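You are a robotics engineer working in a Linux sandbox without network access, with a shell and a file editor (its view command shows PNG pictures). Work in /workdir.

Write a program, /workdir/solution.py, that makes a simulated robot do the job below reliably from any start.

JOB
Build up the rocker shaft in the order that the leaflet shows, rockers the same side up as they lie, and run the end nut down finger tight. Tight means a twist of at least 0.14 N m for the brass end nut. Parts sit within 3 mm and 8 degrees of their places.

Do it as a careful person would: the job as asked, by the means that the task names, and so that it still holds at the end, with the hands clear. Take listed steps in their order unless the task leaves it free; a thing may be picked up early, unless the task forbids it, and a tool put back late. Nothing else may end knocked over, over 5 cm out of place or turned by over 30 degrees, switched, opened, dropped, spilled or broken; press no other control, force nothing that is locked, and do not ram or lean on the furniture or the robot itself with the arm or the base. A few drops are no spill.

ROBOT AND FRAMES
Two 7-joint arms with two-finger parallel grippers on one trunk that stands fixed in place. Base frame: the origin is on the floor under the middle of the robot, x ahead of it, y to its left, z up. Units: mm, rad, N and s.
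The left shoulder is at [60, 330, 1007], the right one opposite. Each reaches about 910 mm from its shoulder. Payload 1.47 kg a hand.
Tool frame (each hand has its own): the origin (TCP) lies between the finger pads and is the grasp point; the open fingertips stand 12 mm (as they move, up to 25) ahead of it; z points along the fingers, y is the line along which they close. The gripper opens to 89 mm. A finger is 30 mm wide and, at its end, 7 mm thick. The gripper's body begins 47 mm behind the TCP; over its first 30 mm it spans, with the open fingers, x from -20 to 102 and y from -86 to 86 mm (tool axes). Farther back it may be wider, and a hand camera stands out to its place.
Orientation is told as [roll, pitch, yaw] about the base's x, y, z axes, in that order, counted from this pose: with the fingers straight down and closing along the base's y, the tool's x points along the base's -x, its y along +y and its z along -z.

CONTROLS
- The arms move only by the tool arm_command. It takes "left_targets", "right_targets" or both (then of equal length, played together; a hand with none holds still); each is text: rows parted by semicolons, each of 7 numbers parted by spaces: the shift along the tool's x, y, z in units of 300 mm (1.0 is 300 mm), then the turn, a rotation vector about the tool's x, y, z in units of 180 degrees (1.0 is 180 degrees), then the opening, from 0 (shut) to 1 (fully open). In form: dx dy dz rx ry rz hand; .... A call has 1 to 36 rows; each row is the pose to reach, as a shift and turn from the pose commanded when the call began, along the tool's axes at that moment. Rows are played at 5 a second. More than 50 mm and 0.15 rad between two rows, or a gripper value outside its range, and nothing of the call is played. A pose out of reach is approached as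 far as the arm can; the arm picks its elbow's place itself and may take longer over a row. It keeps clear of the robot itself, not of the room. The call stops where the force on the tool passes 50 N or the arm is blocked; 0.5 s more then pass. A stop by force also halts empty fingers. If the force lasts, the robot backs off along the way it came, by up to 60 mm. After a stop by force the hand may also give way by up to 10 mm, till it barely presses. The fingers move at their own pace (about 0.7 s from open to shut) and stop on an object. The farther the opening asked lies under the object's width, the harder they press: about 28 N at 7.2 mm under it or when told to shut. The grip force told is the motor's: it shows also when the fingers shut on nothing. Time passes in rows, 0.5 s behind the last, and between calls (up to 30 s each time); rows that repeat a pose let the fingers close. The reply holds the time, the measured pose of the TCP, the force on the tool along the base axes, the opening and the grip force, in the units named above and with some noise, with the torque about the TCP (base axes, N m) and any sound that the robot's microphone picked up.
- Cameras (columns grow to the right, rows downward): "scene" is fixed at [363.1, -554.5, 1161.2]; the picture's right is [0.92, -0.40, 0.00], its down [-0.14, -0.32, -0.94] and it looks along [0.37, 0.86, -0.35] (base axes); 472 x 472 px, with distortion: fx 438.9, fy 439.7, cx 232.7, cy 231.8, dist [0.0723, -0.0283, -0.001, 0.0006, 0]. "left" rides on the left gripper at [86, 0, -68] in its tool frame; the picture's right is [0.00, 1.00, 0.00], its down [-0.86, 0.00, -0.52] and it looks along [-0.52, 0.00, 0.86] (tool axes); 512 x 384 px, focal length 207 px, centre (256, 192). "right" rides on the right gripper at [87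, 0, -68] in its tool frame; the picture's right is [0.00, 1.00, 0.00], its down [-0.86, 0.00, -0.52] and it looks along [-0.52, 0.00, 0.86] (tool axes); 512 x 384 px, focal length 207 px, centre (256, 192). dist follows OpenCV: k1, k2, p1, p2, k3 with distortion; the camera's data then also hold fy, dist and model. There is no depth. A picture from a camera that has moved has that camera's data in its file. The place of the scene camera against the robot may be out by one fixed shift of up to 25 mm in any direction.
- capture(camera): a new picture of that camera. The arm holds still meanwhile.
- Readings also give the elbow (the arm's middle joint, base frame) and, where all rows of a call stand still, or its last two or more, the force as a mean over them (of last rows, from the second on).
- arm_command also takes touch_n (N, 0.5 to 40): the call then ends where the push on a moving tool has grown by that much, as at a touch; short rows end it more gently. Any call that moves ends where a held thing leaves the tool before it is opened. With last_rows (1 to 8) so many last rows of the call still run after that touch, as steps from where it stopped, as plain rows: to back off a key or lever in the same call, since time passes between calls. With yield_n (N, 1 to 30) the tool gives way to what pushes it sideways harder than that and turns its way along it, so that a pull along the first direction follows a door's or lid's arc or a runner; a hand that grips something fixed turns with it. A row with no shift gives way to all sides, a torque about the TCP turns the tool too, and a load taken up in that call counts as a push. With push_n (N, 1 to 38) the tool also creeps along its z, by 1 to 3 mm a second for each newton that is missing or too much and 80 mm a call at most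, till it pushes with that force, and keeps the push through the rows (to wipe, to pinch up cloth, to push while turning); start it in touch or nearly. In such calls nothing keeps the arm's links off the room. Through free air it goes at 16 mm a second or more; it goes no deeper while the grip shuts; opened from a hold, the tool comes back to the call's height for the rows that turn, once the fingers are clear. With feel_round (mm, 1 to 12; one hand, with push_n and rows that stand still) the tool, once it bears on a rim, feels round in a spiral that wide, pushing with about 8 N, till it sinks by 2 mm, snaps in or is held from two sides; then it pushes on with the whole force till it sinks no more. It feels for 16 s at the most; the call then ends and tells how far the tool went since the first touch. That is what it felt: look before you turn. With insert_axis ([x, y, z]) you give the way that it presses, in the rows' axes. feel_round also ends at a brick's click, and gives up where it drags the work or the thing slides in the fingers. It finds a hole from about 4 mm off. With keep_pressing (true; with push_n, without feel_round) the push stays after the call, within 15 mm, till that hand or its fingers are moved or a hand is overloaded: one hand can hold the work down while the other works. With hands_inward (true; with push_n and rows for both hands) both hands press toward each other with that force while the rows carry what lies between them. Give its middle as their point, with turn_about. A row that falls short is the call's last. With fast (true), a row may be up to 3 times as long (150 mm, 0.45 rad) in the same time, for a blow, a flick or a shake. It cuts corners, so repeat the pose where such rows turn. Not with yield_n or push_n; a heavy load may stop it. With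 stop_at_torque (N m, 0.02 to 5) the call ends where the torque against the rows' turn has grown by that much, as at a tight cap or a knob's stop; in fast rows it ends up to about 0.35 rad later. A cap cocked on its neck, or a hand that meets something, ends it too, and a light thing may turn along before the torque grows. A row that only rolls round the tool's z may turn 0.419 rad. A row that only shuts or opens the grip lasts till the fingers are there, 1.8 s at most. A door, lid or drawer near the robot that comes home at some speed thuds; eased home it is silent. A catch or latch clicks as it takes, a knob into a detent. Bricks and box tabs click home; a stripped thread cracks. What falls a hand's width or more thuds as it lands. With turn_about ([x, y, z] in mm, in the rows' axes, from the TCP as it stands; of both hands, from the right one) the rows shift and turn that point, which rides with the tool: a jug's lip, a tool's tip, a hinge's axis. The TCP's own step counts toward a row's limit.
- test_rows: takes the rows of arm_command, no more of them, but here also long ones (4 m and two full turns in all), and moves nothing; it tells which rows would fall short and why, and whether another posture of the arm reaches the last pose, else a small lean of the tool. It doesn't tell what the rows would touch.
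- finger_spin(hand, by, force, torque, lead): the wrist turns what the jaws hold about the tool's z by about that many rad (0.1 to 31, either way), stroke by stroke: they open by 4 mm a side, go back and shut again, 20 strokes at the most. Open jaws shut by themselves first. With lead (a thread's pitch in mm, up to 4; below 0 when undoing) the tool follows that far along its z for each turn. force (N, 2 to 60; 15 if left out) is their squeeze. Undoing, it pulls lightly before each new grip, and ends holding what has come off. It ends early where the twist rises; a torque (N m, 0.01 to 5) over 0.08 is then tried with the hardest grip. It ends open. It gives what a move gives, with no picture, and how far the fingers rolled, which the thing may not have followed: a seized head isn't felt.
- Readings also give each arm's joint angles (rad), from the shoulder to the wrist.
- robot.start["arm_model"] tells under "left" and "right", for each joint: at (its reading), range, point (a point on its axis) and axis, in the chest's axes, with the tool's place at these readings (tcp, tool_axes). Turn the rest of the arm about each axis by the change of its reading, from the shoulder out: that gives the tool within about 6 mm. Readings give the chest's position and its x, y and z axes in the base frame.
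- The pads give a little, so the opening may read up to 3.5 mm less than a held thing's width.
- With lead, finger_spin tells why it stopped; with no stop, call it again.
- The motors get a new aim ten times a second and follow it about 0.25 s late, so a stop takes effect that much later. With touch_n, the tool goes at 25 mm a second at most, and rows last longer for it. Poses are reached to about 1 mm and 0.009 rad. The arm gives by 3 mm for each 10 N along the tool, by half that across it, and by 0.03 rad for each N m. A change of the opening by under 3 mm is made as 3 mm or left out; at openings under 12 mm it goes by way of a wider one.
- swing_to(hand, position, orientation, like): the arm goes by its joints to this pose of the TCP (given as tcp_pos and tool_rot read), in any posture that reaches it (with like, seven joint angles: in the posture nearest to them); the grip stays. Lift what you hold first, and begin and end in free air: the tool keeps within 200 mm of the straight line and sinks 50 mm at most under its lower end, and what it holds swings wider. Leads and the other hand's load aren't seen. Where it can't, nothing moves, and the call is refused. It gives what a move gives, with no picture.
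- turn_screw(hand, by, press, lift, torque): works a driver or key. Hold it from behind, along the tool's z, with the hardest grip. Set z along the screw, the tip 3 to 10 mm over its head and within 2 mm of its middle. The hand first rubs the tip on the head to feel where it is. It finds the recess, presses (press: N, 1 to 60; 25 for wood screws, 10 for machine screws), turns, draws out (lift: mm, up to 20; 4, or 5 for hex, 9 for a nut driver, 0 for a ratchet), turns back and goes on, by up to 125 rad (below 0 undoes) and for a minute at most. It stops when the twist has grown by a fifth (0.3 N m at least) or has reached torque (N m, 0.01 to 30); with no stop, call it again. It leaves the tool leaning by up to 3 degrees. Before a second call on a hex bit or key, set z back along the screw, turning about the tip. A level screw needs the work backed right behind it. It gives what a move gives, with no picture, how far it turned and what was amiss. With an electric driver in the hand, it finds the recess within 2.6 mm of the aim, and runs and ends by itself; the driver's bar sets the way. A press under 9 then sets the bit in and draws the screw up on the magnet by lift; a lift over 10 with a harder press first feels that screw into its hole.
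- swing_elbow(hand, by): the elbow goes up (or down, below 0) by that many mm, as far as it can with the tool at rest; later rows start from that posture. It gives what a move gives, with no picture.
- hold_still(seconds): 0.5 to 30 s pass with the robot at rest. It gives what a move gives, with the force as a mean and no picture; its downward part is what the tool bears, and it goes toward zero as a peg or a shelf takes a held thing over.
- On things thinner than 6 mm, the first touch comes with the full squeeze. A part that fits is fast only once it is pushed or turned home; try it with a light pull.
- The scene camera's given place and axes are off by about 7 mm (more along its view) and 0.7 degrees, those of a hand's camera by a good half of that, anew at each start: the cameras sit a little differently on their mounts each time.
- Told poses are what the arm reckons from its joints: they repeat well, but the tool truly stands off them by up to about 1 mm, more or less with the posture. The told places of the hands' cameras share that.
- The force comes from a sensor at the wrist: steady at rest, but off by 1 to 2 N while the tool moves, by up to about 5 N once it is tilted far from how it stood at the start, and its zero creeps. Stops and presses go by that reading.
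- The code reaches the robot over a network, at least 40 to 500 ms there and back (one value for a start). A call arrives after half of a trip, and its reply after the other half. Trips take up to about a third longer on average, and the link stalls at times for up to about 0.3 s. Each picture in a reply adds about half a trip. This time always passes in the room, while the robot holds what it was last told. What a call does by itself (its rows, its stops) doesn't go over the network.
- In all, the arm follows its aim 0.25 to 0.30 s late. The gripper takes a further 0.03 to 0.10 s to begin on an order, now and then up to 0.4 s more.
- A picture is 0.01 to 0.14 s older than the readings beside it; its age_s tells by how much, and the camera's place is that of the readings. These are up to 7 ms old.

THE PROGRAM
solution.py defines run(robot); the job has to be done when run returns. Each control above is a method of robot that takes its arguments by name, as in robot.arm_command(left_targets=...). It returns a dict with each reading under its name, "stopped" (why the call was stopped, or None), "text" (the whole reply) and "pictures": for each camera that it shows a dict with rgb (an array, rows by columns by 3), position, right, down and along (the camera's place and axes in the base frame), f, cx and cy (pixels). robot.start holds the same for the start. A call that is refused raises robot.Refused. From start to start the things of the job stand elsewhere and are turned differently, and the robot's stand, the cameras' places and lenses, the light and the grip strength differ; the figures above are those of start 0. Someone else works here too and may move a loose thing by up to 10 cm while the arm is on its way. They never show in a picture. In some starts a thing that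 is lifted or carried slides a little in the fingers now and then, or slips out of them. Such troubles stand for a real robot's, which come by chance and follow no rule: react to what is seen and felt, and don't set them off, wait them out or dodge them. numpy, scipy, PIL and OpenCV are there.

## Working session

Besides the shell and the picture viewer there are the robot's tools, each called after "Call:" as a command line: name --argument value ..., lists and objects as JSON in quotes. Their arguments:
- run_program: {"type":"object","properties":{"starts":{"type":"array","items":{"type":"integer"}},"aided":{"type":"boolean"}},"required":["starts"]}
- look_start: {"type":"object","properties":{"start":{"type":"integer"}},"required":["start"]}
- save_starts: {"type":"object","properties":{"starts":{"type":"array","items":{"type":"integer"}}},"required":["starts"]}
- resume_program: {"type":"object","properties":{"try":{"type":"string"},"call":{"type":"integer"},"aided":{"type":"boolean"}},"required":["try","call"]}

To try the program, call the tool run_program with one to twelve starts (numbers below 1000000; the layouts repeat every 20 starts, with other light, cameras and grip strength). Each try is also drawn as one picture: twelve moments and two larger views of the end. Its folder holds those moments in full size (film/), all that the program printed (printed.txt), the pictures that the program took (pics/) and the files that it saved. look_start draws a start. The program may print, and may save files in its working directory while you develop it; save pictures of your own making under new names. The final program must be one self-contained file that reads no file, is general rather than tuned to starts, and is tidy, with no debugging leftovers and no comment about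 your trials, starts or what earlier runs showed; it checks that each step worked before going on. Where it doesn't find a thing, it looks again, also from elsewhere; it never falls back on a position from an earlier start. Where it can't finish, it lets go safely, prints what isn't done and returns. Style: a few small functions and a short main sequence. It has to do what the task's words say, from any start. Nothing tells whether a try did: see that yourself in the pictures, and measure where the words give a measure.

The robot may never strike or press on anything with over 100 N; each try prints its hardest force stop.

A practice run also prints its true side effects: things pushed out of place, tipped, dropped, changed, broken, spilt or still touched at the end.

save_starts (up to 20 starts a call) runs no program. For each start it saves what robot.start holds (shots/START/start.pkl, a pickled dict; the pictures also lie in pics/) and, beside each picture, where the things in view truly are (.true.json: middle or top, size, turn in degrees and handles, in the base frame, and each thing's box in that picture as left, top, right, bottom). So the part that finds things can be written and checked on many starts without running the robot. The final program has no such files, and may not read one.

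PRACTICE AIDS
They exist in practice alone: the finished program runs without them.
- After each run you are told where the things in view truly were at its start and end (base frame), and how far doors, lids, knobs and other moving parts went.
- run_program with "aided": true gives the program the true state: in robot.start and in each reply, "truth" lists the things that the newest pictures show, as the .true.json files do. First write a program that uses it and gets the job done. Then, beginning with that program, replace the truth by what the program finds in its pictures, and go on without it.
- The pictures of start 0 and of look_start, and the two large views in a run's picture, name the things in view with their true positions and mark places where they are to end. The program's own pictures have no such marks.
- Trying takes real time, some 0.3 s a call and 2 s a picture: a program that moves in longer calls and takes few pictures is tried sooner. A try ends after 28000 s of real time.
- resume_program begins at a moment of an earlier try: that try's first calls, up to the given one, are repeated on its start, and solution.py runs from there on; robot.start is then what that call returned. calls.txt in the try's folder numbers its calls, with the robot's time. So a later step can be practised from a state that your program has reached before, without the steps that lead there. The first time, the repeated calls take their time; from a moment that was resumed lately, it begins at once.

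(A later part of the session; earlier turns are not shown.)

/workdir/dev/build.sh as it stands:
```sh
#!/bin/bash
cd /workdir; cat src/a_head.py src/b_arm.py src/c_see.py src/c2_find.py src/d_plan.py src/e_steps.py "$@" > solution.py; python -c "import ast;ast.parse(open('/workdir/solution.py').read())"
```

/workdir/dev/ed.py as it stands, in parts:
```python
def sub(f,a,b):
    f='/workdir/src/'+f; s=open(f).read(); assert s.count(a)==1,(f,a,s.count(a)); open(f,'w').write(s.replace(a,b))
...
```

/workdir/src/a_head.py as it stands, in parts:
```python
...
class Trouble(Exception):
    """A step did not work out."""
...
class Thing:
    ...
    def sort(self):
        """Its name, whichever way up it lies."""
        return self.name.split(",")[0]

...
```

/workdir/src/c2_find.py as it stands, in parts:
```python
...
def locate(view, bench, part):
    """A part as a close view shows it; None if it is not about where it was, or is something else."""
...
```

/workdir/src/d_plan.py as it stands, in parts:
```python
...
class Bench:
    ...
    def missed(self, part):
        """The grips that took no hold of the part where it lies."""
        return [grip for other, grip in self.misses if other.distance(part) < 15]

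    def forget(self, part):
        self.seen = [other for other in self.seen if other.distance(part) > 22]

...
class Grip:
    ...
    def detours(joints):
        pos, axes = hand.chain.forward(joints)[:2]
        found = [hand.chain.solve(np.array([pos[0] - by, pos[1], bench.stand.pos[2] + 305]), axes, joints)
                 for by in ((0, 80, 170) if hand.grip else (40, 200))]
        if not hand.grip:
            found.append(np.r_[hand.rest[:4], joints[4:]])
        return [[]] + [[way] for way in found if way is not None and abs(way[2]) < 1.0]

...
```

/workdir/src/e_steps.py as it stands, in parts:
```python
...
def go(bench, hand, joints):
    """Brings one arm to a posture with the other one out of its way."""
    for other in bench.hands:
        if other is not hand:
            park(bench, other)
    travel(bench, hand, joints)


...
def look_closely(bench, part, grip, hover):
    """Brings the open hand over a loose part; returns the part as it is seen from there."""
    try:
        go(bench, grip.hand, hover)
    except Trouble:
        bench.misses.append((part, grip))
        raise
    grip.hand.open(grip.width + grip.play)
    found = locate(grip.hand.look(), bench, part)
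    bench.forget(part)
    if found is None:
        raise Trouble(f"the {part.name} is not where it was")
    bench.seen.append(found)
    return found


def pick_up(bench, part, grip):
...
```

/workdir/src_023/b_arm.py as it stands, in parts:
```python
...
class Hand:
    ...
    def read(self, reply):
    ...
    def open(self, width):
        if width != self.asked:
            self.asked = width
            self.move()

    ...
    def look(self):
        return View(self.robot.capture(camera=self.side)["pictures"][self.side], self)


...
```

```bash
cd /workdir; cat src/a_head.py src/b_arm.py
```

```text
"""Builds up the rocker shaft and runs its end nut down finger tight.

Each part is found with a hand camera, taken by its hub with the hand leaning so far that
the shaft passes behind the gripper, threaded on by feel and carried down to its seat.
Lengths are in mm, headings in degrees about the base's z axis.
"""
from collections import Counter
from contextlib import suppress
from dataclasses import dataclass, replace
from functools import cached_property, lru_cache
from itertools import islice, product

import cv2
import numpy as np
from scipy.ndimage import gaussian_filter
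from scipy.spatial.transform import Rotation

# The leaflet's order, from the foot of the shaft up.
GROUP = ["black rocker", "pedestal", "blue rocker"]
ORDER = GROUP + ["spring"] + GROUP + ["spring"] + GROUP + ["collar", "nut"]

PLATE_TOP, FIRST_SEAT, SHOULDER, SHAFT_TOP = 12.0, 26.0, 254.0, 264.0  # over the board
BOARD_THICKNESS = 12.0
THREAD_PITCH, NUT_TORQUE = 1.5, 0.2
LEAN = 40.0  # of the hand, from the vertical, while it carries a part down the shaft
NEAR = 90.0  # to the shaft, within which a loose part comes to lie under the stack
HOVER, HEADROOM = 90.0, 10.0  # of the hand over a loose part, of a held part over the shaft
UP = np.array([0.0, 0.0, 1.0])
FINGERS_DOWN = np.diag([-1.0, 1.0, -1.0])


class Trouble(Exception):
    """A step did not work out."""


def spin(heading):
    return Rotation.from_euler("z", heading, degrees=True).as_matrix()


def toward(heading):
    return spin(heading)[:, 0]


def wrap(angle, period=360.0):
    return (angle + period / 2) % period - period / 2


def tool_axes(heading, lean):
    """The fingers point down and, by `lean`, toward `heading`; the camera trails."""
    return Rotation.from_euler("yz", [-lean, heading], degrees=True).as_matrix() @ FINGERS_DOWN


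# ---------------------------------------------------------------- the things

def prism(outline, low, high):
    return np.array([[(x, y, z) for x, y in outline] for z in (low, high)], float)


def block(x0, x1, y0, y1, low, high):
    return prism([(x0, y0), (x1, y0), (x1, y1), (x0, y1)], low, high)


def disc(radius, low, high, x=0.0, y=0.0, corners=24):
    angles = np.arange(corners) * 2 * np.pi / corners
    return prism(np.c_[x + radius * np.cos(angles), y + radius * np.sin(angles)], low, high)


def footprint(points):
    return cv2.convexHull(points.reshape(-1, 3)[:, :2].round().astype(np.int32))


@dataclass(frozen=True)
class Kind:
    """A kind of thing, about its bore, lying as it is to sit when the stand's label faces -x.

    A grip is the heading of the hand, the point (x, y) between the fingers and the width there.
    """
    colours: str
    height: float
    solids: tuple  # convex prisms
    grips: tuple = ()  # that take it onto the shaft or, where it has fallen over, tip it upright
    spare_grips: tuple = ()  # that only do to shift it
    period: float = 360.0  # the turn after which it looks the same; 0 for round things
    shown: tuple = ()  # the prisms that have its colour, where not all do
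    match: float = 0.42  # the least score at which it counts as seen


def grips_at(width, headings, point=(0.0, 0.0)):
    return tuple((heading, point, width) for heading in headings)


def fallen(kind, angles, grips, spare_grips):
    """A kind as it lies after a fall that has turned it about z, y and x."""
    turn = Rotation.from_euler("zyx", angles, degrees=True).as_matrix().T
    solids, shown = ([(solid - kind.height / 2 * UP) @ turn for solid in group]
                     for group in (kind.solids, kind.shown))
    lift = -solids[0][..., 2].min() * UP
    return replace(kind, grips=grips, spare_grips=spare_grips, period=kind.period or 180,
                   solids=tuple(solid + lift for solid in solids),
                   shown=tuple(solid + lift for solid in shown),
                   match=0.35 if kind.colours == "blue" else 0.2)


ROCKER_BODY = (
    disc(14, 0, 16),
    prism([(8.7, -11), (-7.3, -12), (2.6, -35), (7.6, -35)], 3, 13),
    prism([(7.3, 11), (6.4, 18), (-4, 18), (-7.2, 11)], 3, 13),
    block(-4.6, 6.8, 18, 27.5, 4, 12))
ROCKER_STEEL = block(-12, 14.5, 20.5, 25.5, 6, 10), disc(4.3, 3, 13, -1.5, -33.5)
ROCKER = Kind("black", 16.0, ROCKER_BODY + ROCKER_STEEL, grips_at(28, (-68, 68, -90, 90, -112, 112)),
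              grips_at(67, (0, 180), (0, -5)), shown=ROCKER_BODY, match=0.2)
ROCKER_FALLS = {
    "upside down": ((0, 180, 0), ROCKER.spare_grips, ROCKER.grips),
    "pad down": ((0, -90, 14), grips_at(67, [0], (0, -5)), grips_at(16, (-90, 90))),
    "pad up": ((180, -90, -11), grips_at(67, [0], (0, 5)), grips_at(16, (-90, 90)))}
PEDESTAL = (
    disc(15, 0, 20),
    prism([(-9, 11.5), (-27, 14.5), (-27, -14.5), (-9, -11.5)], 0, 20),
    block(-34, -27, -27, 27, 0, 20))
SPRING = Kind("brass", 30.0, (disc(12.5, 0, 30),), grips_at(25, range(-180, 180, 15)), period=0,
              shown=(disc(12.2, 2, 27.5),))
PLATE = prism([(70, 65), (65, 70), (-65, 70), (-70, 65), (-70, -65), (-65, -70), (65, -70), (70, -65)],
              0, PLATE_TOP - 1)
BOARD = block(-150, 150, -326, 326, -4, 0)
RAILS = block(-140, 140, 312, 326, 0, 12), block(-140, 140, -326, -312, 0, 12)
KINDS = {
    "black rocker": ROCKER,
    "blue rocker": replace(ROCKER, colours="blue", match=0.42),
    "pedestal": Kind("grey", 20.0, PEDESTAL, grips_at(49, (-90, 90), (-9.5, 0)),
                     grips_at(30, (0, 180, 155, -155)), shown=tuple(solid[1:] for solid in PEDESTAL)),
    "spring": SPRING,
    "spring, on its side": fallen(SPRING, (0, 90, 0), grips_at(25, (0, 180)), grips_at(30, (-90, 90))),
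    "collar": Kind("bronze", 10.0, (disc(15.5, 0, 10),), grips_at(31, range(-180, 180, 15)), period=0),
    "nut": Kind("brass", 12.0, (disc(15, 0, 12, corners=6),), grips_at(26, range(-180, 180, 60)), period=60),
    "foot": Kind("grey", 1.0, (disc(19.8, 0, 1),), period=0, match=0.3),
    "stand": Kind("red grey", PLATE_TOP, (PLATE, disc(20, 0, FIRST_SEAT), disc(9, 0, SHAFT_TOP)),
                  period=90, shown=(PLATE,), match=0.22),
    "board": Kind("wood", 0.0, (BOARD, *RAILS), period=180, shown=(BOARD,), match=0.1),
}
KINDS.update({f"{name}, {lie}": fallen(KINDS[name], *fall)
              for name in ("black rocker", "blue rocker") for lie, fall in ROCKER_FALLS.items()})

# Colours against the board's: the logs of red over green, of blue over green and of green,
# each with its spread.
COLOURS = {
    "wood": ((0.0, 0.0, -0.1), (0.04, 0.07, 0.45)),
    "bench": ((0.02, 0.13, -0.55), (0.04, 0.05, 0.35)),
    "grey": ((-0.14, 0.30, 0.0), (0.05, 0.08, 0.35)),
    "black": ((-0.08, 0.2, -2.0), (0.14, 0.25, 0.8)),
    "blue": ((-0.38, 0.64, -0.5), (0.12, 0.16, 0.45)),
    "brass": ((0.05, -0.42, -0.45), (0.07, 0.2, 0.6)),
    "bronze": ((0.36, -0.14, -0.65), (0.11, 0.13, 0.5)),
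    "red": ((0.5, 0.27, -1.15), (0.18, 0.1, 0.5)),
}


@dataclass(frozen=True, eq=False)
class Thing:
    name: str
    pos: np.ndarray  # the middle of the bore at the thing's underside
    heading: float = 0.0
    score: float = 1.0  # how well it matched the picture

    @property
    def kind(self):
        return KINDS[self.name]

    @property
    def sort(self):
        """Its name, whichever way up it lies."""
        return self.name.split(",")[0]

    @property
    def fallen(self):
        return self.name != self.sort

    @property
    def aligned(self):
        """Whether its heading on the shaft matters."""
        return self.kind.period == 360

    def at(self, *local):
        return self.pos + spin(self.heading) @ local

    def solids(self, shown=False):
        turn = spin(self.heading).T
        return [self.pos + solid @ turn for solid in shown and self.kind.shown or self.kind.solids]

    def in_line_with(self, other):
        return replace(self, pos=np.r_[other.pos[:2], self.pos[2]])

    def turned(self, by):
        return replace(self, heading=self.heading + by)

    def distance(self, other):
        return np.linalg.norm((self.pos - other.pos)[:2])


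# ---------------------------------------------------------------- the arms

class Chain:
    """An arm's kinematics, from the model that the robot gives."""
    REST_PULL = np.array([0.0, 0.0, 1.0, 0.0, 0.5, 0.0, 0.15])  # elbow up, wrist mid-range

    def __init__(self, start, side):
        model, chest = start["arm_model"][side], np.array(start["chest position"])
        self.at = np.array(model["at"])
        self.low, self.high = np.array(model["range"]).T
        self.points = np.array(model["point"]) + chest
        self.axes = np.array(model["axis"])
        self.tcp = np.array(model["tcp"]) + chest
        self.tool = Rotation.from_matrix(np.transpose(model["tool_axes"])).as_matrix()

    def forward(self, joints):
        """The TCP, the tool's axes, and each joint's point and axis."""
        turns = Rotation.from_rotvec(self.axes * (joints - self.at)[:, None]).as_matrix()
        turn, shift, points, axes = np.eye(3), np.zeros(3), [], []
        for point, axis, own in zip(self.points, self.axes, turns):
            points.append(turn @ point + shift)
            axes.append(turn @ axis)
            shift, turn = shift + turn @ (point - own @ point), turn @ own
        return turn @ self.tcp + shift, turn @ self.tool, np.array(points), np.array(axes)

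    def solve(self, pos, tool, joints):
        """Joint angles for a pose, continued from `joints`; None where it is out of reach."""
        for step in range(60):
            at, now, points, axes = self.forward(joints)
            error = np.r_[(pos - at) / 300, Rotation.from_matrix(tool @ now.T).as_rotvec()]
            if step > 25 and np.linalg.norm(error) < 0.002:
                return joints
            jacobian = np.r_[np.cross(axes, at - points).T / 300, axes.T]
            inverse = jacobian.T @ np.linalg.inv(jacobian @ jacobian.T + 3e-4 * np.eye(6))
            change = inverse @ error
            if step < 22:
                change -= 0.4 * (np.eye(7) - inverse @ jacobian) @ (self.REST_PULL * joints)
            change *= 0.35 / max(0.35, np.abs(change).max())
            joints = np.clip(joints + change, self.low + 0.12, self.high - 0.12)
        return None

    def postures(self, pos, tool):
        """The ways to hold a pose, the wrist rolled one way or the other, the easier first."""
        bearing = np.arctan2(*(pos - self.points[0])[1::-1]) * self.axes[0, 2]
        seeds = [np.array([bearing, 0.6, 0, 1.7, 0.5 * way, 0.7, 1.8 * way]) for way in (1, -1)]
        found = [self.solve(pos, tool, seed) for seed in seeds]
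        found = [joints for joints in found if joints is not None and abs(joints[2]) < 1.0]
        return sorted(found, key=lambda joints: self.REST_PULL @ joints ** 2)


class Hand:
    """One arm with its gripper and camera."""
    FULL_OPENING = 89.0

    def __init__(self, robot, side):
        self.robot, self.side = robot, side
        self.outward = 1 if side == "left" else -1
        self.chain = Chain(robot.start, side)
        self.home = self.chain.points[0] + [360, -30 * self.outward, 30]
        self.rest = self.posture(self.home, -40 * self.outward, 30)
        self.read(robot.start)
        self.asked = self.FULL_OPENING
        picture = robot.start["pictures"][side]
        self.mount = self.axes.T @ (picture["position"] - self.pos)  # the camera's place
        self.mount = calibrate(picture, self)
        self.wood = None  # the board's colour, as this camera sees it
        self.grip = None  # how it holds a part, while it does
        self.load = None  # that part, as it lay

    def posture(self, pos, heading, lean):
        return next(iter(self.chain.postures(pos, tool_axes(heading, lean))), None)

    def read(self, reply):
        side = self.side
        self.pos = np.array(reply[f"{side}_tcp_pos"])
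        self.axes = Rotation.from_euler("xyz", reply[f"{side}_tool_rot"]).as_matrix() @ FINGERS_DOWN
        self.joints = np.array(reply[f"{side}_joint angles"])
        self.force = np.array(reply[f"{side}_wrist_force"])
        self.width = reply[f"{side}_width"]
        self.stopped = reply["stopped"]
        self.commanded = self.pos, self.axes
        return reply

    def move(self, pos=None, axes=None, step=30.0, **options):
        """Goes straight to a pose; tells whether it got there."""
        start, frame = self.commanded
        pos, axes = start if pos is None else pos, frame if axes is None else axes
        shift, turn = frame.T @ (pos - start), Rotation.from_matrix(frame.T @ axes).as_rotvec()
        count = int(min(36, max(np.linalg.norm(shift) / step, np.linalg.norm(turn) / 0.12) + 1))
        opening = min(1.0, self.asked / self.FULL_OPENING)
        rows = [[*shift * share / 300, *turn * share / np.pi, opening]
                for share in np.arange(1, count + 1) / count]
        text = "; ".join(" ".join(f"{value:.5f}" for value in row) for row in rows)
        self.read(self.robot.arm_command(**{f"{self.side}_targets": text}, **options))
        return self.arrived(pos, axes)

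    def arrived(self, pos, axes):
        miss = np.linalg.norm(self.pos - pos)
        if not self.stopped and miss < 2:
            self.commanded = pos, axes
        return not self.stopped and miss < 6

    def open(self, width):
        if width != self.asked:
            self.asked = width
            self.move()

    def swing(self, joints, halvings=2):
        """Goes by the joints to a posture, in stages if need be; tells whether it got there."""
        pos, axes = self.chain.forward(joints)[:2]
        angles = Rotation.from_matrix(axes @ FINGERS_DOWN).as_euler("xyz")
        try:
            self.read(self.robot.swing_to(hand=self.side, position=pos.tolist(),
                                          orientation=angles.tolist(), like=joints.tolist()))
        except self.robot.Refused:
            stages = (self.joints + joints) / 2, joints
            return halvings > 0 and all(self.swing(stage, halvings - 1) for stage in stages)
        return self.arrived(pos, axes)

    def feel_down(self, radius):
        """Feels round, pressing straight down, till the held part sinks."""
        self.move(push_n=4, feel_round=radius, insert_axis=(-self.axes[2]).tolist())

    def screw(self, by):
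        """Turns the held nut stroke by stroke; tells how far, and whether it has come up tight."""
        reply = self.read(self.robot.finger_spin(hand=self.side, by=by, force=20, torque=NUT_TORQUE,
                                                 lead=THREAD_PITCH))
        self.asked = self.width
        return reply["fingers rolled"], "rose to the torque asked" in (self.stopped or "")

    def holds(self):
        """Whether the fingers are shut on something thicker than the shaft."""
        return self.grip is not None and self.width > 20

    def holds_true(self):
        """Whether the fingers hold the part: for the shaft, by just the width that was meant."""
        if self.grip and self.grip.carries:
            return abs(self.width - self.grip.width + 0.5) < 2.5
        return self.grip is not None and self.width > 4

    def check_hold(self):
        if not self.holds_true():
            raise Trouble(f"the {self.load.name} slipped in the fingers")

    def look(self):
        return View(self.robot.capture(camera=self.side)["pictures"][self.side], self)


def fingertip(width):
    """How far the fingertips stand ahead of the TCP at an opening."""
    return np.interp(width, [29, 45, 54, 67, 89], [25.2, 23.8, 22.2, 19.9, 11.7])


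def hand_boxes(width):
    """Boxes round the gripper and its camera in the tool frame, the fingers' first."""
    half, tip = width / 2, fingertip(width)
    boxes = np.array([
        [(-15, 15), (half, half + 7), (tip - 42, tip)],  # finger
        [(-7, 7), (half + 7, half + 12), (tip - 50, tip - 9)],  # its rib
        [(-8, 8), (half, 56 + width / 3), (-65, -30)],  # knuckle
        [(-20, 20), (0, 48), (-80, -47)], [(-38, 38), (0, 50), (-150, -80)],  # body
        [(-54, -38), (0, 15), (-120, -80)], [(-45, 45), (0, 45), (-290, -150)],
        [(76, 95), (0, 14), (-90, -63)], [(95, 108), (0, 14), (-95, -78)],  # camera
    ])
    return [box * [[1], [side], [1]] for box in boxes for side in (1, -1)]


@lru_cache
def hand_points(width):
    """Points all through the gripper and its camera, in the tool frame."""
    ticks = [[np.linspace(a, b, 3 if abs(b - a) < 10 else 7) for a, b in box]
             for box in hand_boxes(width)]
    return np.array([point for box in ticks for point in product(*box)])
```

```bash
cd /workdir; cat src/c_see.py src/c2_find.py
```

```text
# ---------------------------------------------------------------- seeing

class View:
    """A picture of a hand's camera, with the camera's place set right."""

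    def __init__(self, picture, hand):
        self.hand = hand
        self.eye = hand.pos + hand.axes @ hand.mount
        self.axes = np.c_[picture["right"], picture["down"], picture["along"]]
        self.focal, self.centre = picture["f"], np.array([picture["cx"], picture["cy"]]) - 0.5
        self.rgb = gaussian_filter(picture["rgb"].astype(np.float32), (0.6, 0.6, 0))
        self.logs = np.log(self.rgb + 6)
        self.free = np.ones(self.rgb.shape[:2], np.float32)
        self.hide(hand.pos + np.array(list(product(*box))) @ hand.axes.T
                  for box in hand_boxes(hand.width)[:8])

    def project(self, points):
        local = (points - self.eye) @ self.axes
        return self.centre + self.focal * local[..., :2] / np.maximum(local[..., 2:], 1)

    def hide(self, solids):
        for solid in solids:
            hull = cv2.convexHull(self.project(solid.reshape(-1, 3)).round().astype(np.int32))
            cv2.fillConvexPoly(self.free, hull, 0)
            cv2.polylines(self.free, [hull], True, 0, 3)

    def learn_wood(self, middle):
        """Takes the board's colour from round the stand's plate; tells whether that is in sight."""
        pixels = self.project(middle + np.vstack([disc(r, 0, 0, corners=60)[0] for r in (100, 115, 130)]))
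        logs = sample(self.logs, pixels)[sample(self.free, pixels) > 0.9]
        if len(logs) > 40:
            self.hand.wood = np.median(logs, 0)
            self.__dict__.pop("colours", None)
        return len(logs) > 40

    @cached_property
    def colours(self):
        """For the colours of each kind of thing, how surely each pixel has one of them."""
        tint = self.logs - self.hand.wood
        tint[..., ::2] -= tint[..., 1:2]
        odds = {colour: (1 + (((tint[..., [0, 2, 1]] - mean) / spread) ** 2).sum(2) / 4) ** -3
                for colour, (mean, spread) in COLOURS.items()}
        total = sum(odds.values()) + 0.002
        return {kind.colours: np.float32(sum(odds[colour] for colour in kind.colours.split()) / total)
                for kind in KINDS.values()}


def sample(image, pixels):
    flat = pixels.reshape(-1, pixels.shape[-2], 2).astype(np.float32)
    values = cv2.remap(image, flat, None, cv2.INTER_LINEAR)
    return values.reshape(pixels.shape[:-1] + image.shape[2:])


def outline(view, solids):
    """Points on the unhidden outline of some prisms, and the outward ways in the picture."""
    points, ways, hulls = [], [], []
    for solid in solids:
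        corners = solid.reshape(-1, 3)
        hull = corners[cv2.convexHull(view.project(corners).astype(np.float32), returnPoints=False)[:, 0]]
        pixels = view.project(hull)
        sides = np.roll(pixels, -1, 0) - pixels
        lengths = np.linalg.norm(sides, axis=1) + 1e-9
        outward = sides[:, ::-1] * [1, -1] / lengths[:, None]
        along = np.interp(np.arange(0, lengths.sum() - 0.1, max(1.0, lengths.sum() / 150)),
                          np.r_[0, lengths.cumsum()], np.arange(len(hull) + 1))
        side, share = along.astype(int), along[:, None] % 1
        points.append(hull[side] * (1 - share) + np.roll(hull, -1, 0)[side] * share)
        ways.append(outward[side])
        hulls.append((outward, (pixels * outward).sum(1)))
    points, ways = np.vstack(points), np.vstack(ways)
    pixels = view.project(points)
    keep = sample(view.free, pixels) > 0.9
    for outward, offsets in hulls:
        keep &= ((pixels + 0.7 * ways) @ outward.T > offsets).any(1)
    return points[keep], ways[keep]


def colour_step(view, thing, pixels, ways):
    """How much more of the thing's colour there is inside the outline than outside."""
    image = view.colours[thing.kind.colours]
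    return sum(sample(image, pixels - gap * ways) - sample(image, pixels + gap * ways)
               for gap in (1.0, 2.5)) / 2


def edge_step(view, thing, pixels, ways):
    """How sharply the picture changes across the outline."""
    change = sample(view.rgb, pixels - 0.7 * ways) - sample(view.rgb, pixels + 0.7 * ways)
    return np.sqrt(np.linalg.norm(change, axis=-1) + 2)


def settle(views, thing, measure, steps, rounds):
    """Shifts and turns a thing by ever smaller steps to where its outline fits the views best."""
    steps = np.array(steps, float) * [1, 1, 1, thing.kind.period > 0]
    grid = np.array(list(product(*[(0, -1, 1, -2, 2) if step else (0,) for step in steps])))
    for moves in (grid * steps / 2 ** halvings for halvings in range(rounds)):
        turns = Rotation.from_euler("z", moves[:, 3:], degrees=True).as_matrix().transpose(0, 2, 1)
        scores = np.zeros(len(moves))
        for view in views:
            points, ways = outline(view, thing.solids(shown=True))
            if len(points) > 12:
                moved = (points - thing.pos) @ turns + thing.pos + moves[:, None, :3]
                scores += measure(view, thing, view.project(moved), ways).mean(1) / len(views)
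        best = moves[scores.argmax()]
        thing = Thing(thing.name, thing.pos + best[:3], thing.heading + best[3], scores.max())
    return thing


def score(view, thing, measure=colour_step):
    """How well a thing fits a view just as it stands."""
    return settle([view], thing, measure, (0, 0, 0, 0), 1).score


def calibrate(picture, hand):
    """The camera's true place on the hand, from the edges of the open fingers."""
    half = hand.width / 2
    edges = [((-14.53, half, -18), (-14.53, half, 7), (-1, -1, 0)),  # two ends and the way out
             ((-11, half, 11.75), (11, half, 11.75), (0, -1, 1)),
             ((16.43, half + 6.35, -3), (16.43, half + 6.35, 8), (1, 1, 0))]
    view, points, ways = View(picture, hand), [], []
    for edge in np.array([np.multiply(edge, (1, side, 1)) for edge in edges for side in (1, -1)]):
        line = hand.pos + np.linspace(edge[0], edge[1], 12) @ hand.axes.T
        ends = view.project(np.array([line[0], line[-1], line[0] + hand.axes @ edge[2]]))
        way = (ends[1] - ends[0])[::-1] * [1, -1]
        points.append(line)
        ways += [way * np.sign(way @ (ends[2] - ends[0])) / np.linalg.norm(way)] * len(line)
    points, ways, grey = np.vstack(points), np.array(ways), view.rgb.mean(2)
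    dark = np.median(sample(grey, view.project(points) - 7 * ways))
    shift = np.zeros(3)
    for reach, step, gap, ceiling in ((14, 1.25, 1.5, dark + 35), (5, 0.3, 0.8, 255), (4, 0.08, 0.8, 255)):
        shifts = shift + step * np.array(list(product(range(-reach, reach + 1), repeat=3)))
        pixels, image = view.project(points - (shifts @ hand.axes.T)[:, None]), np.minimum(grey, ceiling)
        rise = sample(image, pixels + gap * ways) - sample(image, pixels - gap * ways)
        shift = shifts[np.sqrt(np.maximum(rise, 0) + 4).sum(1).argmax()]
    return hand.mount + shift


def best_fit(views, guesses, steps=(2, 2, 0, 4)):
    """The guess that fits the thing's colour best, set onto the edges in the views."""
    rough = max((settle(views, guess, colour_step, steps, 3) for guess in guesses),
                key=lambda thing: thing.score)
    fine = settle(views, rough, edge_step, np.multiply(steps, 0.4), 4)
    return settle(views, fine, colour_step, (0, 0, 0, 0), 1)


@lru_cache
def templates(name, cell):
    """For each heading, weights that are high on a thing's footprint and low round it."""
    found = {}
    for heading in range(0, int(KINDS[name].period) or 1, 15):
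        mask = np.zeros((57, 57), np.uint8)
        for solid in Thing(name, np.zeros(3), heading).solids(shown=True):
            cv2.fillConvexPoly(mask, footprint(solid / cell + 28), 1)
        ring = cv2.dilate(mask, np.ones((9, 9))) - cv2.dilate(mask, np.ones((3, 3)))
        cv2.circle(mask, (28, 28), 7 // cell, 0, -1)
        found[heading] = np.float32(mask / mask.sum() - ring / ring.sum())
    return found


def grid_round(middle, reach, cell):
    ticks = np.arange(-reach, reach + 1, cell)
    return middle + np.dstack(np.meshgrid(ticks, ticks, 0.0))


def search(view, name, spots, count=1, allowed=True):
    """Things of a kind on a square grid of spots, from the likeliest few places."""
    kind, cell = KINDS[name], spots[0, 1, 0] - spots[0, 0, 0]
    pixels = view.project(spots + (kind.shown or kind.solids)[0][..., 2].mean() * UP)
    colour, weights = sample(view.colours[kind.colours], pixels), templates(name, round(cell))
    scores = np.array([cv2.filter2D(colour, -1, image) for image in weights.values()])
    best, found = scores.max(0) * sample(view.free, pixels) * allowed, []
    while len(found) < count and best.max() > 0.15:
        row, column = np.unravel_index(best.argmax(), best.shape)
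        cv2.circle(best, (int(column), int(row)), 11, 0, -1)
        heading = list(weights)[scores[:, row, column].argmax()]
        guesses = [Thing(name, spots[row, column], heading + turn) for turn in {0, kind.period / 2}]
        found.append(best_fit([view], guesses, (cell, cell, 0, 4)))
    return [thing for thing in found if thing.score > kind.match]


def red_patches(view):
    """The ways from the camera to the larger patches that are red against the picture's mean colour."""
    tint = view.logs - np.log(view.rgb[view.free > 0].mean(0) + 6)
    red = (tint[..., 0] - tint[..., 1:].max(2) > 0.28) & (view.free > 0)
    red = cv2.morphologyEx(red.astype(np.uint8), cv2.MORPH_CLOSE, np.ones((7, 7)))
    stats, middles = cv2.connectedComponentsWithStats(red)[2:]
    rays = [view.axes @ np.r_[middle - view.centre, view.focal]
            for middle in middles[1:][stats[1:, cv2.CC_STAT_AREA] > 150]]
    return [ray / np.linalg.norm(ray) for ray in rays]


def red_places(views):
    """The places within reach where two views both show something red."""
    for rays in product(*map(red_patches, views)):
        ranges = np.linalg.lstsq(np.c_[rays[0], -rays[1]], views[1].eye - views[0].eye, rcond=None)[0]
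        a, b = (view.eye + ray * length for view, ray, length in zip(views, rays, ranges))
        if np.linalg.norm(a - b) < 40 and 150 < min(ranges) and max(ranges) < 1100:
            yield (a + b) / 2


def find_stand(views):
    """The stand, whose red plate has to fit both views; the label on the plate tells its heading."""
    def label_brightness(stand):
        label = np.array([stand.at(x, y, PLATE_TOP) for x in (-58, -52) for y in range(-30, 31, 5)])
        return sum(sample(view.logs, view.project(label)).mean() for view in views)

    stands = []
    for place in red_places(views):
        if all(view.learn_wood(place) for view in views):
            guesses = [Thing("stand", place, heading) for heading in range(0, 90, 15)]
            stand = best_fit(views, guesses, (2, 2, 2, 4))
            stands.append(replace(stand, score=min(score(view, stand) for view in views)))
    stand = max(stands, key=lambda thing: thing.score, default=None)
    if stand and stand.score > 0.2 and all(view.learn_wood(stand.pos) for view in views):
        stand = max(map(stand.turned, (0, 90, 180, 270)), key=label_brightness)
        return replace(stand, heading=wrap(stand.heading))
    return None


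def find_board(views, stand):
    """The board under the stand, its x axis pointing away from the robot."""
    boards = [board for view in views for board in search(view, "board", grid_round(stand.pos, 600, 15))]
    if not boards:
        return None
    rough = max(boards, key=lambda board: board.score)
    guesses = [replace(rough, pos=rough.at(0, y, 0)) for y in range(-72, 73, 24)]
    board = best_fit(views, guesses, (4, 4, 0, 0.5))
    return replace(board, heading=wrap(board.heading, 180))


def find_parts(view, bench):
    """The loose parts on and round the board."""
    view.hide(bench.column())
    spots = bench.ground(grid_round(bench.board.pos, 440, 2))
    ahead = (spots - bench.board.pos) @ toward(bench.board.heading)
    return [part for name in bench.expected()
            for part in search(view, name, spots, 8, (ahead > -225) & (ahead < 190))]


def locate(view, bench, part):
    """A part as a close view shows it; None if it is not about where it was, or is something else."""
    names = [name for name in bench.expected() if KINDS[name].colours == part.kind.colours]
    spots = grid_round(part.pos, 10, 10).reshape(-1, 3)
    fits = [best_fit([view], [Thing(name, spot, part.heading + turn) for spot in spots])
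            for name in names for turn in {0, KINDS[name].period / 2}]
    best = max(fits, key=lambda fit: fit.score * score(view, fit, edge_step))
    if best.sort != part.sort or best.score < best.kind.match:
        return None
    turn = wrap(best.heading - part.heading, best.kind.period) if best.kind.period else 0.0
    return replace(best, heading=part.heading + turn)


def read_seat(view, bench, seat, within=60, play=1.5):
    """The part as it sits at this seat on the shaft, turned by so much at most; None if it is not there."""
    rest = bench.stand.pos[2] + SHAFT_TOP - seat.pos[2]
    if rest > seat.kind.height:
        view.hide([seat.pos + disc(9, seat.kind.height, rest)])
    turns = range(-within, within + 1, 15) if seat.kind.period else [0]
    part = best_fit([view], [seat.turned(turn) for turn in turns], (play, play, 0, 4))
    return part if part.score > 0.8 * seat.kind.match else None


def read_stack(view, bench, seat):
    """The part at this seat and the rocker or pedestal close under it; None for what is not seen."""
    top = cover = read_seat(view, bench, seat)
    for part in reversed(bench.stack() if top else []):
        view.hide(cover.solids())
        cover = part.in_line_with(top)
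        if part.aligned and seat.pos[2] - part.pos[2] < 35:
            return top, read_seat(view, bench, cover, within=30, play=0.6)
    return top, None
```

```bash
cd /workdir; cat src/d_plan.py
```

```text
# ---------------------------------------------------------------- planning

class Relief:
    """How high things stand over each spot of the bench, with a margin that is wider for tall ones."""
    SPAN = 700

    def __init__(self, board, things, margin):
        self.corner = board.pos[:2] - self.SPAN
        leaflet = board.pos + block(190, 600, -600, 600, 0, 270) @ spin(board.heading).T
        solids = [leaflet] + [solid for thing in [board, *things] for solid in thing.solids()]
        tops = np.full((2 * self.SPAN,) * 2, board.pos[2] - BOARD_THICKNESS, np.float32)
        for solid in sorted(solids, key=lambda solid: solid[..., 2].max()):
            cv2.fillConvexPoly(tops, footprint(solid - [*self.corner, 0]), float(solid[..., 2].max()))
        narrow, wide = (cv2.getStructuringElement(cv2.MORPH_ELLIPSE, (2 * by + 1,) * 2)
                        for by in (margin, margin + 5))
        tall = np.where(tops > board.pos[2] + 35, tops, tops.min())
        self.tops = np.maximum(cv2.dilate(tops, narrow), cv2.dilate(tall, wide))

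    def under(self, points):
        cells = np.clip(np.round(points[..., :2] - self.corner), 0, 2 * self.SPAN - 1).astype(int)
        return self.tops[cells[..., 1], cells[..., 0]]

    def clearance(self, points):
        """How far the points stay above everything, at the least."""
        return (points[:, 2] - self.under(points)).min()


class Bench:
    """What is known of the work: the stand, its board, the parts on the shaft and the loose ones."""

    def __init__(self, hands, stand, board):
        self.hands, self.stand, self.board = hands, stand, board
        self.fitted, self.seen = [], []
        self.mishaps = set()  # the sorts of parts with which something has gone wrong
        self.misses = []  # the parts and grips where the fingers took no hold
        self.measured = False  # whether the stand's place is known from close by
        self.aims = {}  # for a hand and its lean: where it sees the shaft, from the stand's middle

    def seat(self, name, index=None):
        """Where a part is to sit; by default on top of those that are fitted."""
        level = FIRST_SEAT + sum(KINDS[below].height for below in self.fitted[:index])
        return Thing(name, self.stand.at(0, 0, SHOULDER if name == "nut" else level), self.stand.heading)

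    def expected(self):
        """The kinds to look for: the parts, after a mishap also as they may have fallen."""
        return [name for name in KINDS if name in ORDER or name.split(",")[0] in self.mishaps]

    def loose(self, sort=None):
        """The parts that were seen lying about, no more of a sort than are still to be fitted."""
        left, parts = Counter(ORDER[len(self.fitted):]), []
        # The nut would pass for a spring on its side, so such springs are counted last.
        for part in sorted(self.seen, key=lambda it: (it.name == "spring, on its side", -it.score)):
            if left[part.sort] > 0 and all(part.distance(other) > 22 for other in parts):
                left[part.sort] -= 1
                parts.append(part)
        return sorted((part for part in parts if sort in (None, part.sort)), key=lambda part: part.pos[0])

    def lacks(self, sort):
        return len(self.loose(sort)) < ORDER[len(self.fitted):].count(sort)

    def missed(self, part):
        """The grips that took no hold of the part where it lies."""
        return [grip for other, grip in self.misses if other.distance(part) < 15]

    def forget(self, part):
        self.seen = [other for other in self.seen if other.distance(part) > 22]

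    def over_shaft(self, seat):
        return replace(seat, pos=np.r_[seat.pos[:2], self.stand.pos[2] + SHAFT_TOP + HEADROOM])

    def stack(self):
        return [self.seat(name, index) for index, name in enumerate(self.fitted)]

    def top(self):
        return self.stack()[-1] if self.fitted else Thing("foot", self.stand.at(0, 0, FIRST_SEAT - 1))

    def column(self):
        """The solids of the shaft and of all that is on it."""
        return self.stand.solids()[1:] + [solid for part in self.stack() for solid in part.solids()]

    def relief(self, without=None, margin=2):
        others = [part for part in self.loose() if not without or part.distance(without) > 22]
        return Relief(self.board, [self.stand, *self.stack(), *others], margin)

    def ground(self, spots):
        """The spots, set down on the bench, the board or the stand's plate."""
        tops = np.minimum(Relief(self.board, [self.stand], 0).under(spots), self.stand.pos[2] + PLATE_TOP)
        return np.concatenate([spots[..., :2], tops[..., None]], -1)

    def side_of(self, thing):
        """The hand on whose side of the stand a thing lies."""
        return self.hands[int((thing.pos - self.stand.pos) @ toward(self.board.heading + 90) < 0)]


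def arm_points(hand, joints, width):
    """Points on the outside of the hand and the forearm in a posture."""
    pos, axes, points, _ = hand.chain.forward(joints)
    spine = np.vstack([np.linspace(points[3], points[4], 25), np.linspace(points[4], points[6], 8)])
    ring = disc(55, -50, 0, corners=20)[0] * [[[1, 1, 0.4]], [[0.6, 0.6, 1]]]
    forearm = (spine[:, None] + ring.reshape(-1, 3)).reshape(-1, 3)
    return np.vstack([pos + hand_points(round(width)) @ axes.T, forearm])


@dataclass(frozen=True)
class Grip:
    """How a hand holds a part."""
    hand: Hand
    heading: float  # of the hand, less that of the part
    point: tuple
    width: float
    lean: float
    play: float = 14.0  # between the open fingers and the part
    slack: tuple = (0.0, 0.0)  # how far ahead of its best place and above it the hand closes
    carries: bool = True  # onto the shaft, rather than only to a better place
    tips: bool = False  # the part over on its way, by leaning the other way when it sets it down

    @property
    def tipped(self):
        return replace(self, lean=-self.lean) if self.tips else self

    def pose(self, part):
        """The TCP and the tool's axes, the hand ending just over the part's underside."""
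        heading = part.heading + self.heading
        axes = tool_axes(heading, self.lean)
        over = 1.5 - (hand_points(self.width) @ axes[2]).min() + self.slack[1]
        ahead = 7.0 * self.lean / LEAN - self.slack[0]
        return part.at(*self.point, over) - ahead * toward(heading), axes

    def awkwardness(self, part):
        return abs(wrap(part.heading + self.heading + 55 * self.hand.outward))

    def hover(self, part, relief, like):
        """The posture from which the hand comes down round the part; None where it cannot."""
        pos, axes = self.pose(part)
        for width in (self.width + self.play, self.width):
            if relief.clearance(pos + hand_points(width) @ axes.T) < 0.5:
                return None
        for joints in sorted(self.hand.chain.postures(pos, axes), key=lambda it: abs(it - like).max()):
            if relief.clearance(arm_points(self.hand, joints, self.width)) > -1:
                above = self.hand.chain.solve(pos + HOVER * UP, axes, joints)
                if above is not None:
                    return above
        return None


def grips(bench, part, leans, plays=(14, 8), spare=False):
    """The ways to hold a part, the easier first."""
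    choice = part.kind.grips + (part.kind.spare_grips if spare else ())
    found = [Grip(hand, *grip, lean, play) for hand, grip, lean, play
             in product(bench.hands, choice, leans, plays)]
    return sorted(found, key=lambda grip: (grip.hand is not bench.side_of(part), -grip.play,
                                           grip.awkwardness(part)))


def gate_to(bench, grip, seat):
    """The posture beside the shaft's end from which a grip gets to a seat; None if there is none."""
    chain = grip.hand.chain
    pos, axes = grip.pose(bench.over_shaft(seat))
    back = (chain.points[0] - pos if grip.lean == 0 else -axes[:, 2]) * [1, 1, 0]
    for joints in chain.postures(pos, axes):
        gate = chain.solve(pos + 110 * back / np.linalg.norm(back), axes, joints)
        if gate is not None and chain.solve(*grip.pose(seat), joints) is not None:
            return gate
    return None


def seat_for(bench, grip, name):
    """The next seat, turned to suit the hand where the part is round; None if it is out of reach."""
    seats = [bench.seat(name)]
    if KINDS[name].period < 360:
        seats = [replace(seats[0], heading=-grip.hand.outward * way - grip.heading) for way in (60, 30, 120)]
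    return next((seat for seat in seats if gate_to(bench, grip, seat) is not None), None)


def carrying_grip(bench, part, relief):
    """A grip that takes the part from where it lies onto the shaft, and its posture over the part."""
    for grip in grips(bench, part, [0 if part.name == "nut" else LEAN]):
        if grip.hover(part, relief, grip.hand.rest) is not None:
            seat = seat_for(bench, grip, part.name)
            if seat:
                return grip, grip.hover(part, relief, gate_to(bench, grip, seat))
    return None


def first_to_move(bench, part, relief, options):
    """The first of these grips that can bring the part to a free place, and its posture over the part."""
    missed = [grip.heading for grip in bench.missed(part)]
    for grip in sorted(options, key=lambda grip: missed.count(grip.heading)):
        grip = replace(grip, carries=False)
        hover = grip.hover(part, relief, grip.hand.rest)
        if hover is not None and free_place(bench, grip, part, hover):
            return grip, hover
    return None


def working_grip(bench, part, relief):
    """A grip that brings the part on: onto the shaft or, where it has fallen over, toward upright."""
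    if not part.fallen:
        return carrying_grip(bench, part, relief)
    options = [replace(grip, tips=True) for grip in grips(bench, part, [LEAN])]
    return first_to_move(bench, part, relief, options)


def shifting_grip(bench, part, relief):
    """A grip that only moves the part from an awkward place to a better one."""
    slacks = (0, 0), (-4, 0), (0, 5), (-8, 0), (-4, 5), (0, 10)
    options = [replace(grip, slack=slack) for slack in slacks
               for grip in grips(bench, part, (20, 0, LEAN), spare=True)]
    return first_to_move(bench, part, relief, options)


def misturn(bench, part):
    """By how much a part on the shaft has yet to be turned."""
    return wrap(bench.stand.heading - part.heading) if part and part.aligned else 0.0


def righted(bench, part):
    """The part after one turn of the hand toward its heading."""
    return part.turned(np.clip(misturn(bench, part), -40, 40))


def turning_grip(bench, part, covered):
    """A grip that can turn a part on the shaft, askew if need be; a wide one where another part covers it."""
    for skew, grip in product((0, 12, -12), grips(bench, part, [LEAN], [14], spare=True)):
        grip = replace(grip, heading=grip.heading + skew)
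        suits = grip.width > 40 if covered else not grip.point[1]
        if suits and all(gate_to(bench, grip, it) is not None for it in (part, righted(bench, part))):
            return grip
    return None


def free_place(bench, grip, part, like):
    """A clear place to which a grip can bring a part, and its posture there; None if there is none."""
    relief, roomy = bench.relief(part, margin=5), bench.relief(part, margin=20)
    spots = [bench.board.at(x, y, 0) for x in (-115, -80, -45, -10) for y in range(-280, 281, 20)]
    spots = sorted((spot for spot in spots if np.linalg.norm(spot - part.pos) > 35),
                   key=lambda spot: np.linalg.norm(spot - part.pos))
    turns = [0, 30, -30, 60, -60]
    if grip.tips:
        turns = [grip.hand.outward * way - grip.heading for way in (70, 105, 140)]
    for spot, turn in product(spots, turns):
        place = Thing(part.name, spot, bench.stand.heading + turn)
        corners = np.vstack([solid.reshape(-1, 3) for solid in place.solids()])
        if roomy.under(corners).max() < spot[2] + 1:
            hover = grip.tipped.hover(place, relief, like)
            if hover is not None and (grip.tips or working_grip(bench, place, relief)):
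                return place, hover
    return None


def choose(bench, name):
    """A loose part of this sort, a grip for it and the posture over it."""
    def rank(option):
        part, planner = option
        can_wait = not part.fallen and part.distance(bench.stand) > NEAR
        return can_wait, (planner is shifting_grip) != bool(bench.missed(part))

    for part, planner in sorted(product(bench.loose(name), (working_grip, shifting_grip)), key=rank):
        if plan := planner(bench, part, bench.relief(part)):
            return part, *plan
    raise Trouble(f"no {name} was found within reach")


def travel(bench, hand, goal):
    """Swings the arm to a posture, by a detour nearer the robot where something is in the way."""
    def clear(route, relief):
        for joints in np.vstack([np.linspace(a, b, 30) for a, b in zip([hand.joints] + route, route)]):
            points = arm_points(hand, joints, hand.width)
            if hand.grip:
                points = np.vstack([points, hand.chain.forward(joints)[0] + disc(38, -32, 0)[0]])
            if relief.clearance(points) < 5:
                return False
        return True

    def detours(joints):
        pos, axes = hand.chain.forward(joints)[:2]
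        found = [hand.chain.solve(np.array([pos[0] - by, pos[1], bench.stand.pos[2] + 305]), axes, joints)
                 for by in ((0, 80, 170) if hand.grip else (40, 200))]
        if not hand.grip:
            found.append(np.r_[hand.rest[:4], joints[4:]])
        return [[]] + [[way] for way in found if way is not None and abs(way[2]) < 1.0]

    def length(route):
        return np.linalg.norm(np.diff([hand.joints] + route, axis=0), axis=1).sum() + len(route)

    if goal is None:
        raise Trouble(f"the {hand.side} arm cannot reach far enough")
    routes = sorted((out + back + [goal] for out in detours(hand.joints) for back in detours(goal)), key=length)
    reliefs = (bench.relief(margin=margin) for margin in (15, 2))
    free = (route for relief in reliefs for route in routes if clear(route, relief))
    if not any(all(map(hand.swing, route)) for route in islice(free, 4)):
        raise Trouble(f"the {hand.side} arm found no free way")
```

```bash
cd /workdir; cat dev/ed.py; cat dev/res.py; ls dev; python - <<'EOF'
exec(open('dev/ed.py').read())
sub('e_steps.py','''    """Brings the open hand over a loose part; returns the part as it is seen from there."""
    try:
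        go(bench, grip.hand, hover)
    except Trouble:
        bench.misses.append((part, grip))
        raise
    grip.hand.open(grip.width + grip.play)
    found = locate(grip.hand.look(), bench, part)
    bench.forget(part)
    if found is None:
        raise Trouble(f"the {part.name} is not where it was")
    bench.seen.append(found)
''','''    """Brings the open hand over a loose part; returns the part as it is seen from there.

    One that keeps showing only from afar is shifted from where it was seen.
    """
    from_afar = part if bench.missed(part) and not grip.carries else None
    bench.misses.append((part, grip))
    go(bench, grip.hand, hover)
    grip.hand.open(grip.width + grip.play)
    found = locate(grip.hand.look(), bench, part) or from_afar
    bench.forget(part)
    if found is None:
        raise Trouble(f"the {part.name} is not where it was")
    bench.misses.pop()
    bench.seen.append(found)
''')
sub('d_plan.py','''    routes = sorted((out + back + [goal] for out in detours(hand.joints) for back in detours(goal)), key=length)
''','''    routes = [out + back + [goal] for out, back in product(detours(hand.joints), detours(goal))]
    routes.sort(key=length)
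''')
EOF
tail -c 100 src/b_arm.py | cat -A | tail -4; for f in src/*.py; do echo $f; tail -c 30 $f | od -c | tail -3; done
```

```text
def sub(f,a,b):
    f='/workdir/src/'+f; s=open(f).read(); assert s.count(a)==1,(f,a,s.count(a)); open(f,'w').write(s.replace(a,b))
def between(f,a,b,new):
    f='/workdir/src/'+f; s=open(f).read(); i=s.index(a); j=s.index(b,i+1) if b else len(s); open(f,'w').write(s[:i]+new+s[j:])
# ---- resume bootstrap
exec(open('/workdir/dev/data.py').read())
def boot(robot, run, fitted):
    real=robot.start; run='/workdir/runs/'+run
    REC.bind(robot); REC.start=pickle.load(open(run+'/start.pkl','rb'))
    hands=[Hand(REC,s) for s in('left','right')]
    L=entries(run)
    stand=Thing('stand',np.array([685,160,751.5])); board=Thing('board',np.array([735,156,751.5]))
    if 'left_tcp_pos' not in real or 'right_tcp_pos' not in real: real=robot.hold_still(seconds=0.5)
    for h in hands:
        e=[e for e in L if e['side']==h.side][0]; h.read(e['read'])
        View(dict(e['pic'],rgb=rgb(e)),h).learn_wood(stand.pos)
        h.read(real); h.asked=h.width
    REC.last=real
    b=Bench(hands,stand,board); b.fitted=ORDER[:fitted]
    return b,hands
def truth(tag,zmin=990):
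    print('TRUTH',tag,[(t['name'][:9],t['centre'],t['yaw'],t['tilt']) for t in REC.truth if t['centre'][2]>zmin and 'leaf' not in t['name']])
def run(robot):
    try: experiment(robot)
    except Exception: traceback.print_exc(file=sys.stdout)
    print('end t',REC.last['t'],' '*2500)
build.sh
chaos.py
colstat.py
data.py
e1.py
e2.py
e3.py
e4.py
e5.py
e6.py
e7.py
ed.py
fing.py
kin.py
lib0.py
log.py
mont.py
mounts.pkl
n1.py
n2.py
n3.py
n4.py
n5.py
n6.py
nut1.py
offplan.py
rec.py
rect.py
res.py
s2.py
show.py
stub.py
summ.py
t1.py
t2.py
t3.py
t4.py
t5.py
t6.py
track.py
u1.py
u10.py
u11.py
u12.py
u13.py
u14.py
u15.py
u16.py
u17.py
u18.py
u19.py
u2.py
u20.py
u3.py
u4.py
u5.py
u6.py
u7.py
u8.py
u9.py
v1.py
v10.py
v11.py
v12.py
v13.py
v14.py
v2.py
v3.py
v4.py
v5.py
v6.py
v7.py
v8.py
v9.py
vis.py
w1.py
w10.py
w11.py
w12.py
w13.py
w14.py
w2.py
w3.py
w4.py
w5.py
w6.py
w7.py
w8.py
w9.py
x1.py
x2.py
x3.py
x4.py
x5.py
x6.py
x7.py
x8.py
 box in hand_boxes(width)]$
    return np.array([point for box in ticks for point in product(*box)])$
src/a_head.py
0000000   (   s   e   l   f   .   p   o   s       -       o   t   h   e
0000020   r   .   p   o   s   )   [   :   2   ]   )  \n  \n  \n
0000036
src/b_arm.py
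0000000       f   o   r       p   o   i   n   t       i   n       p   r
0000020   o   d   u   c   t   (   *   b   o   x   )   ]   )  \n
0000036
src/c2_find.py
0000000   y   =   0   .   6   )  \n                   r   e   t   u   r
0000020   n       t   o   p   ,       N   o   n   e  \n  \n  \n
0000036
src/c_see.py
0000000           r   e   t   u   r   n       h   a   n   d   .   m   o
0000020   u   n   t       +       s   h   i   f   t  \n  \n  \n
0000036
src/d_plan.py
0000000   d   e   }       a   r   m       f   o   u   n   d       n   o
0000020       f   r   e   e       w   a   y   "   )  \n  \n  \n
0000036
src/e_steps.py
0000000   e   n   c   h   :  \n                                   w   i
0000020   t   h   d   r   a   w   (   b   e   n   c   h   )  \n
0000036
```

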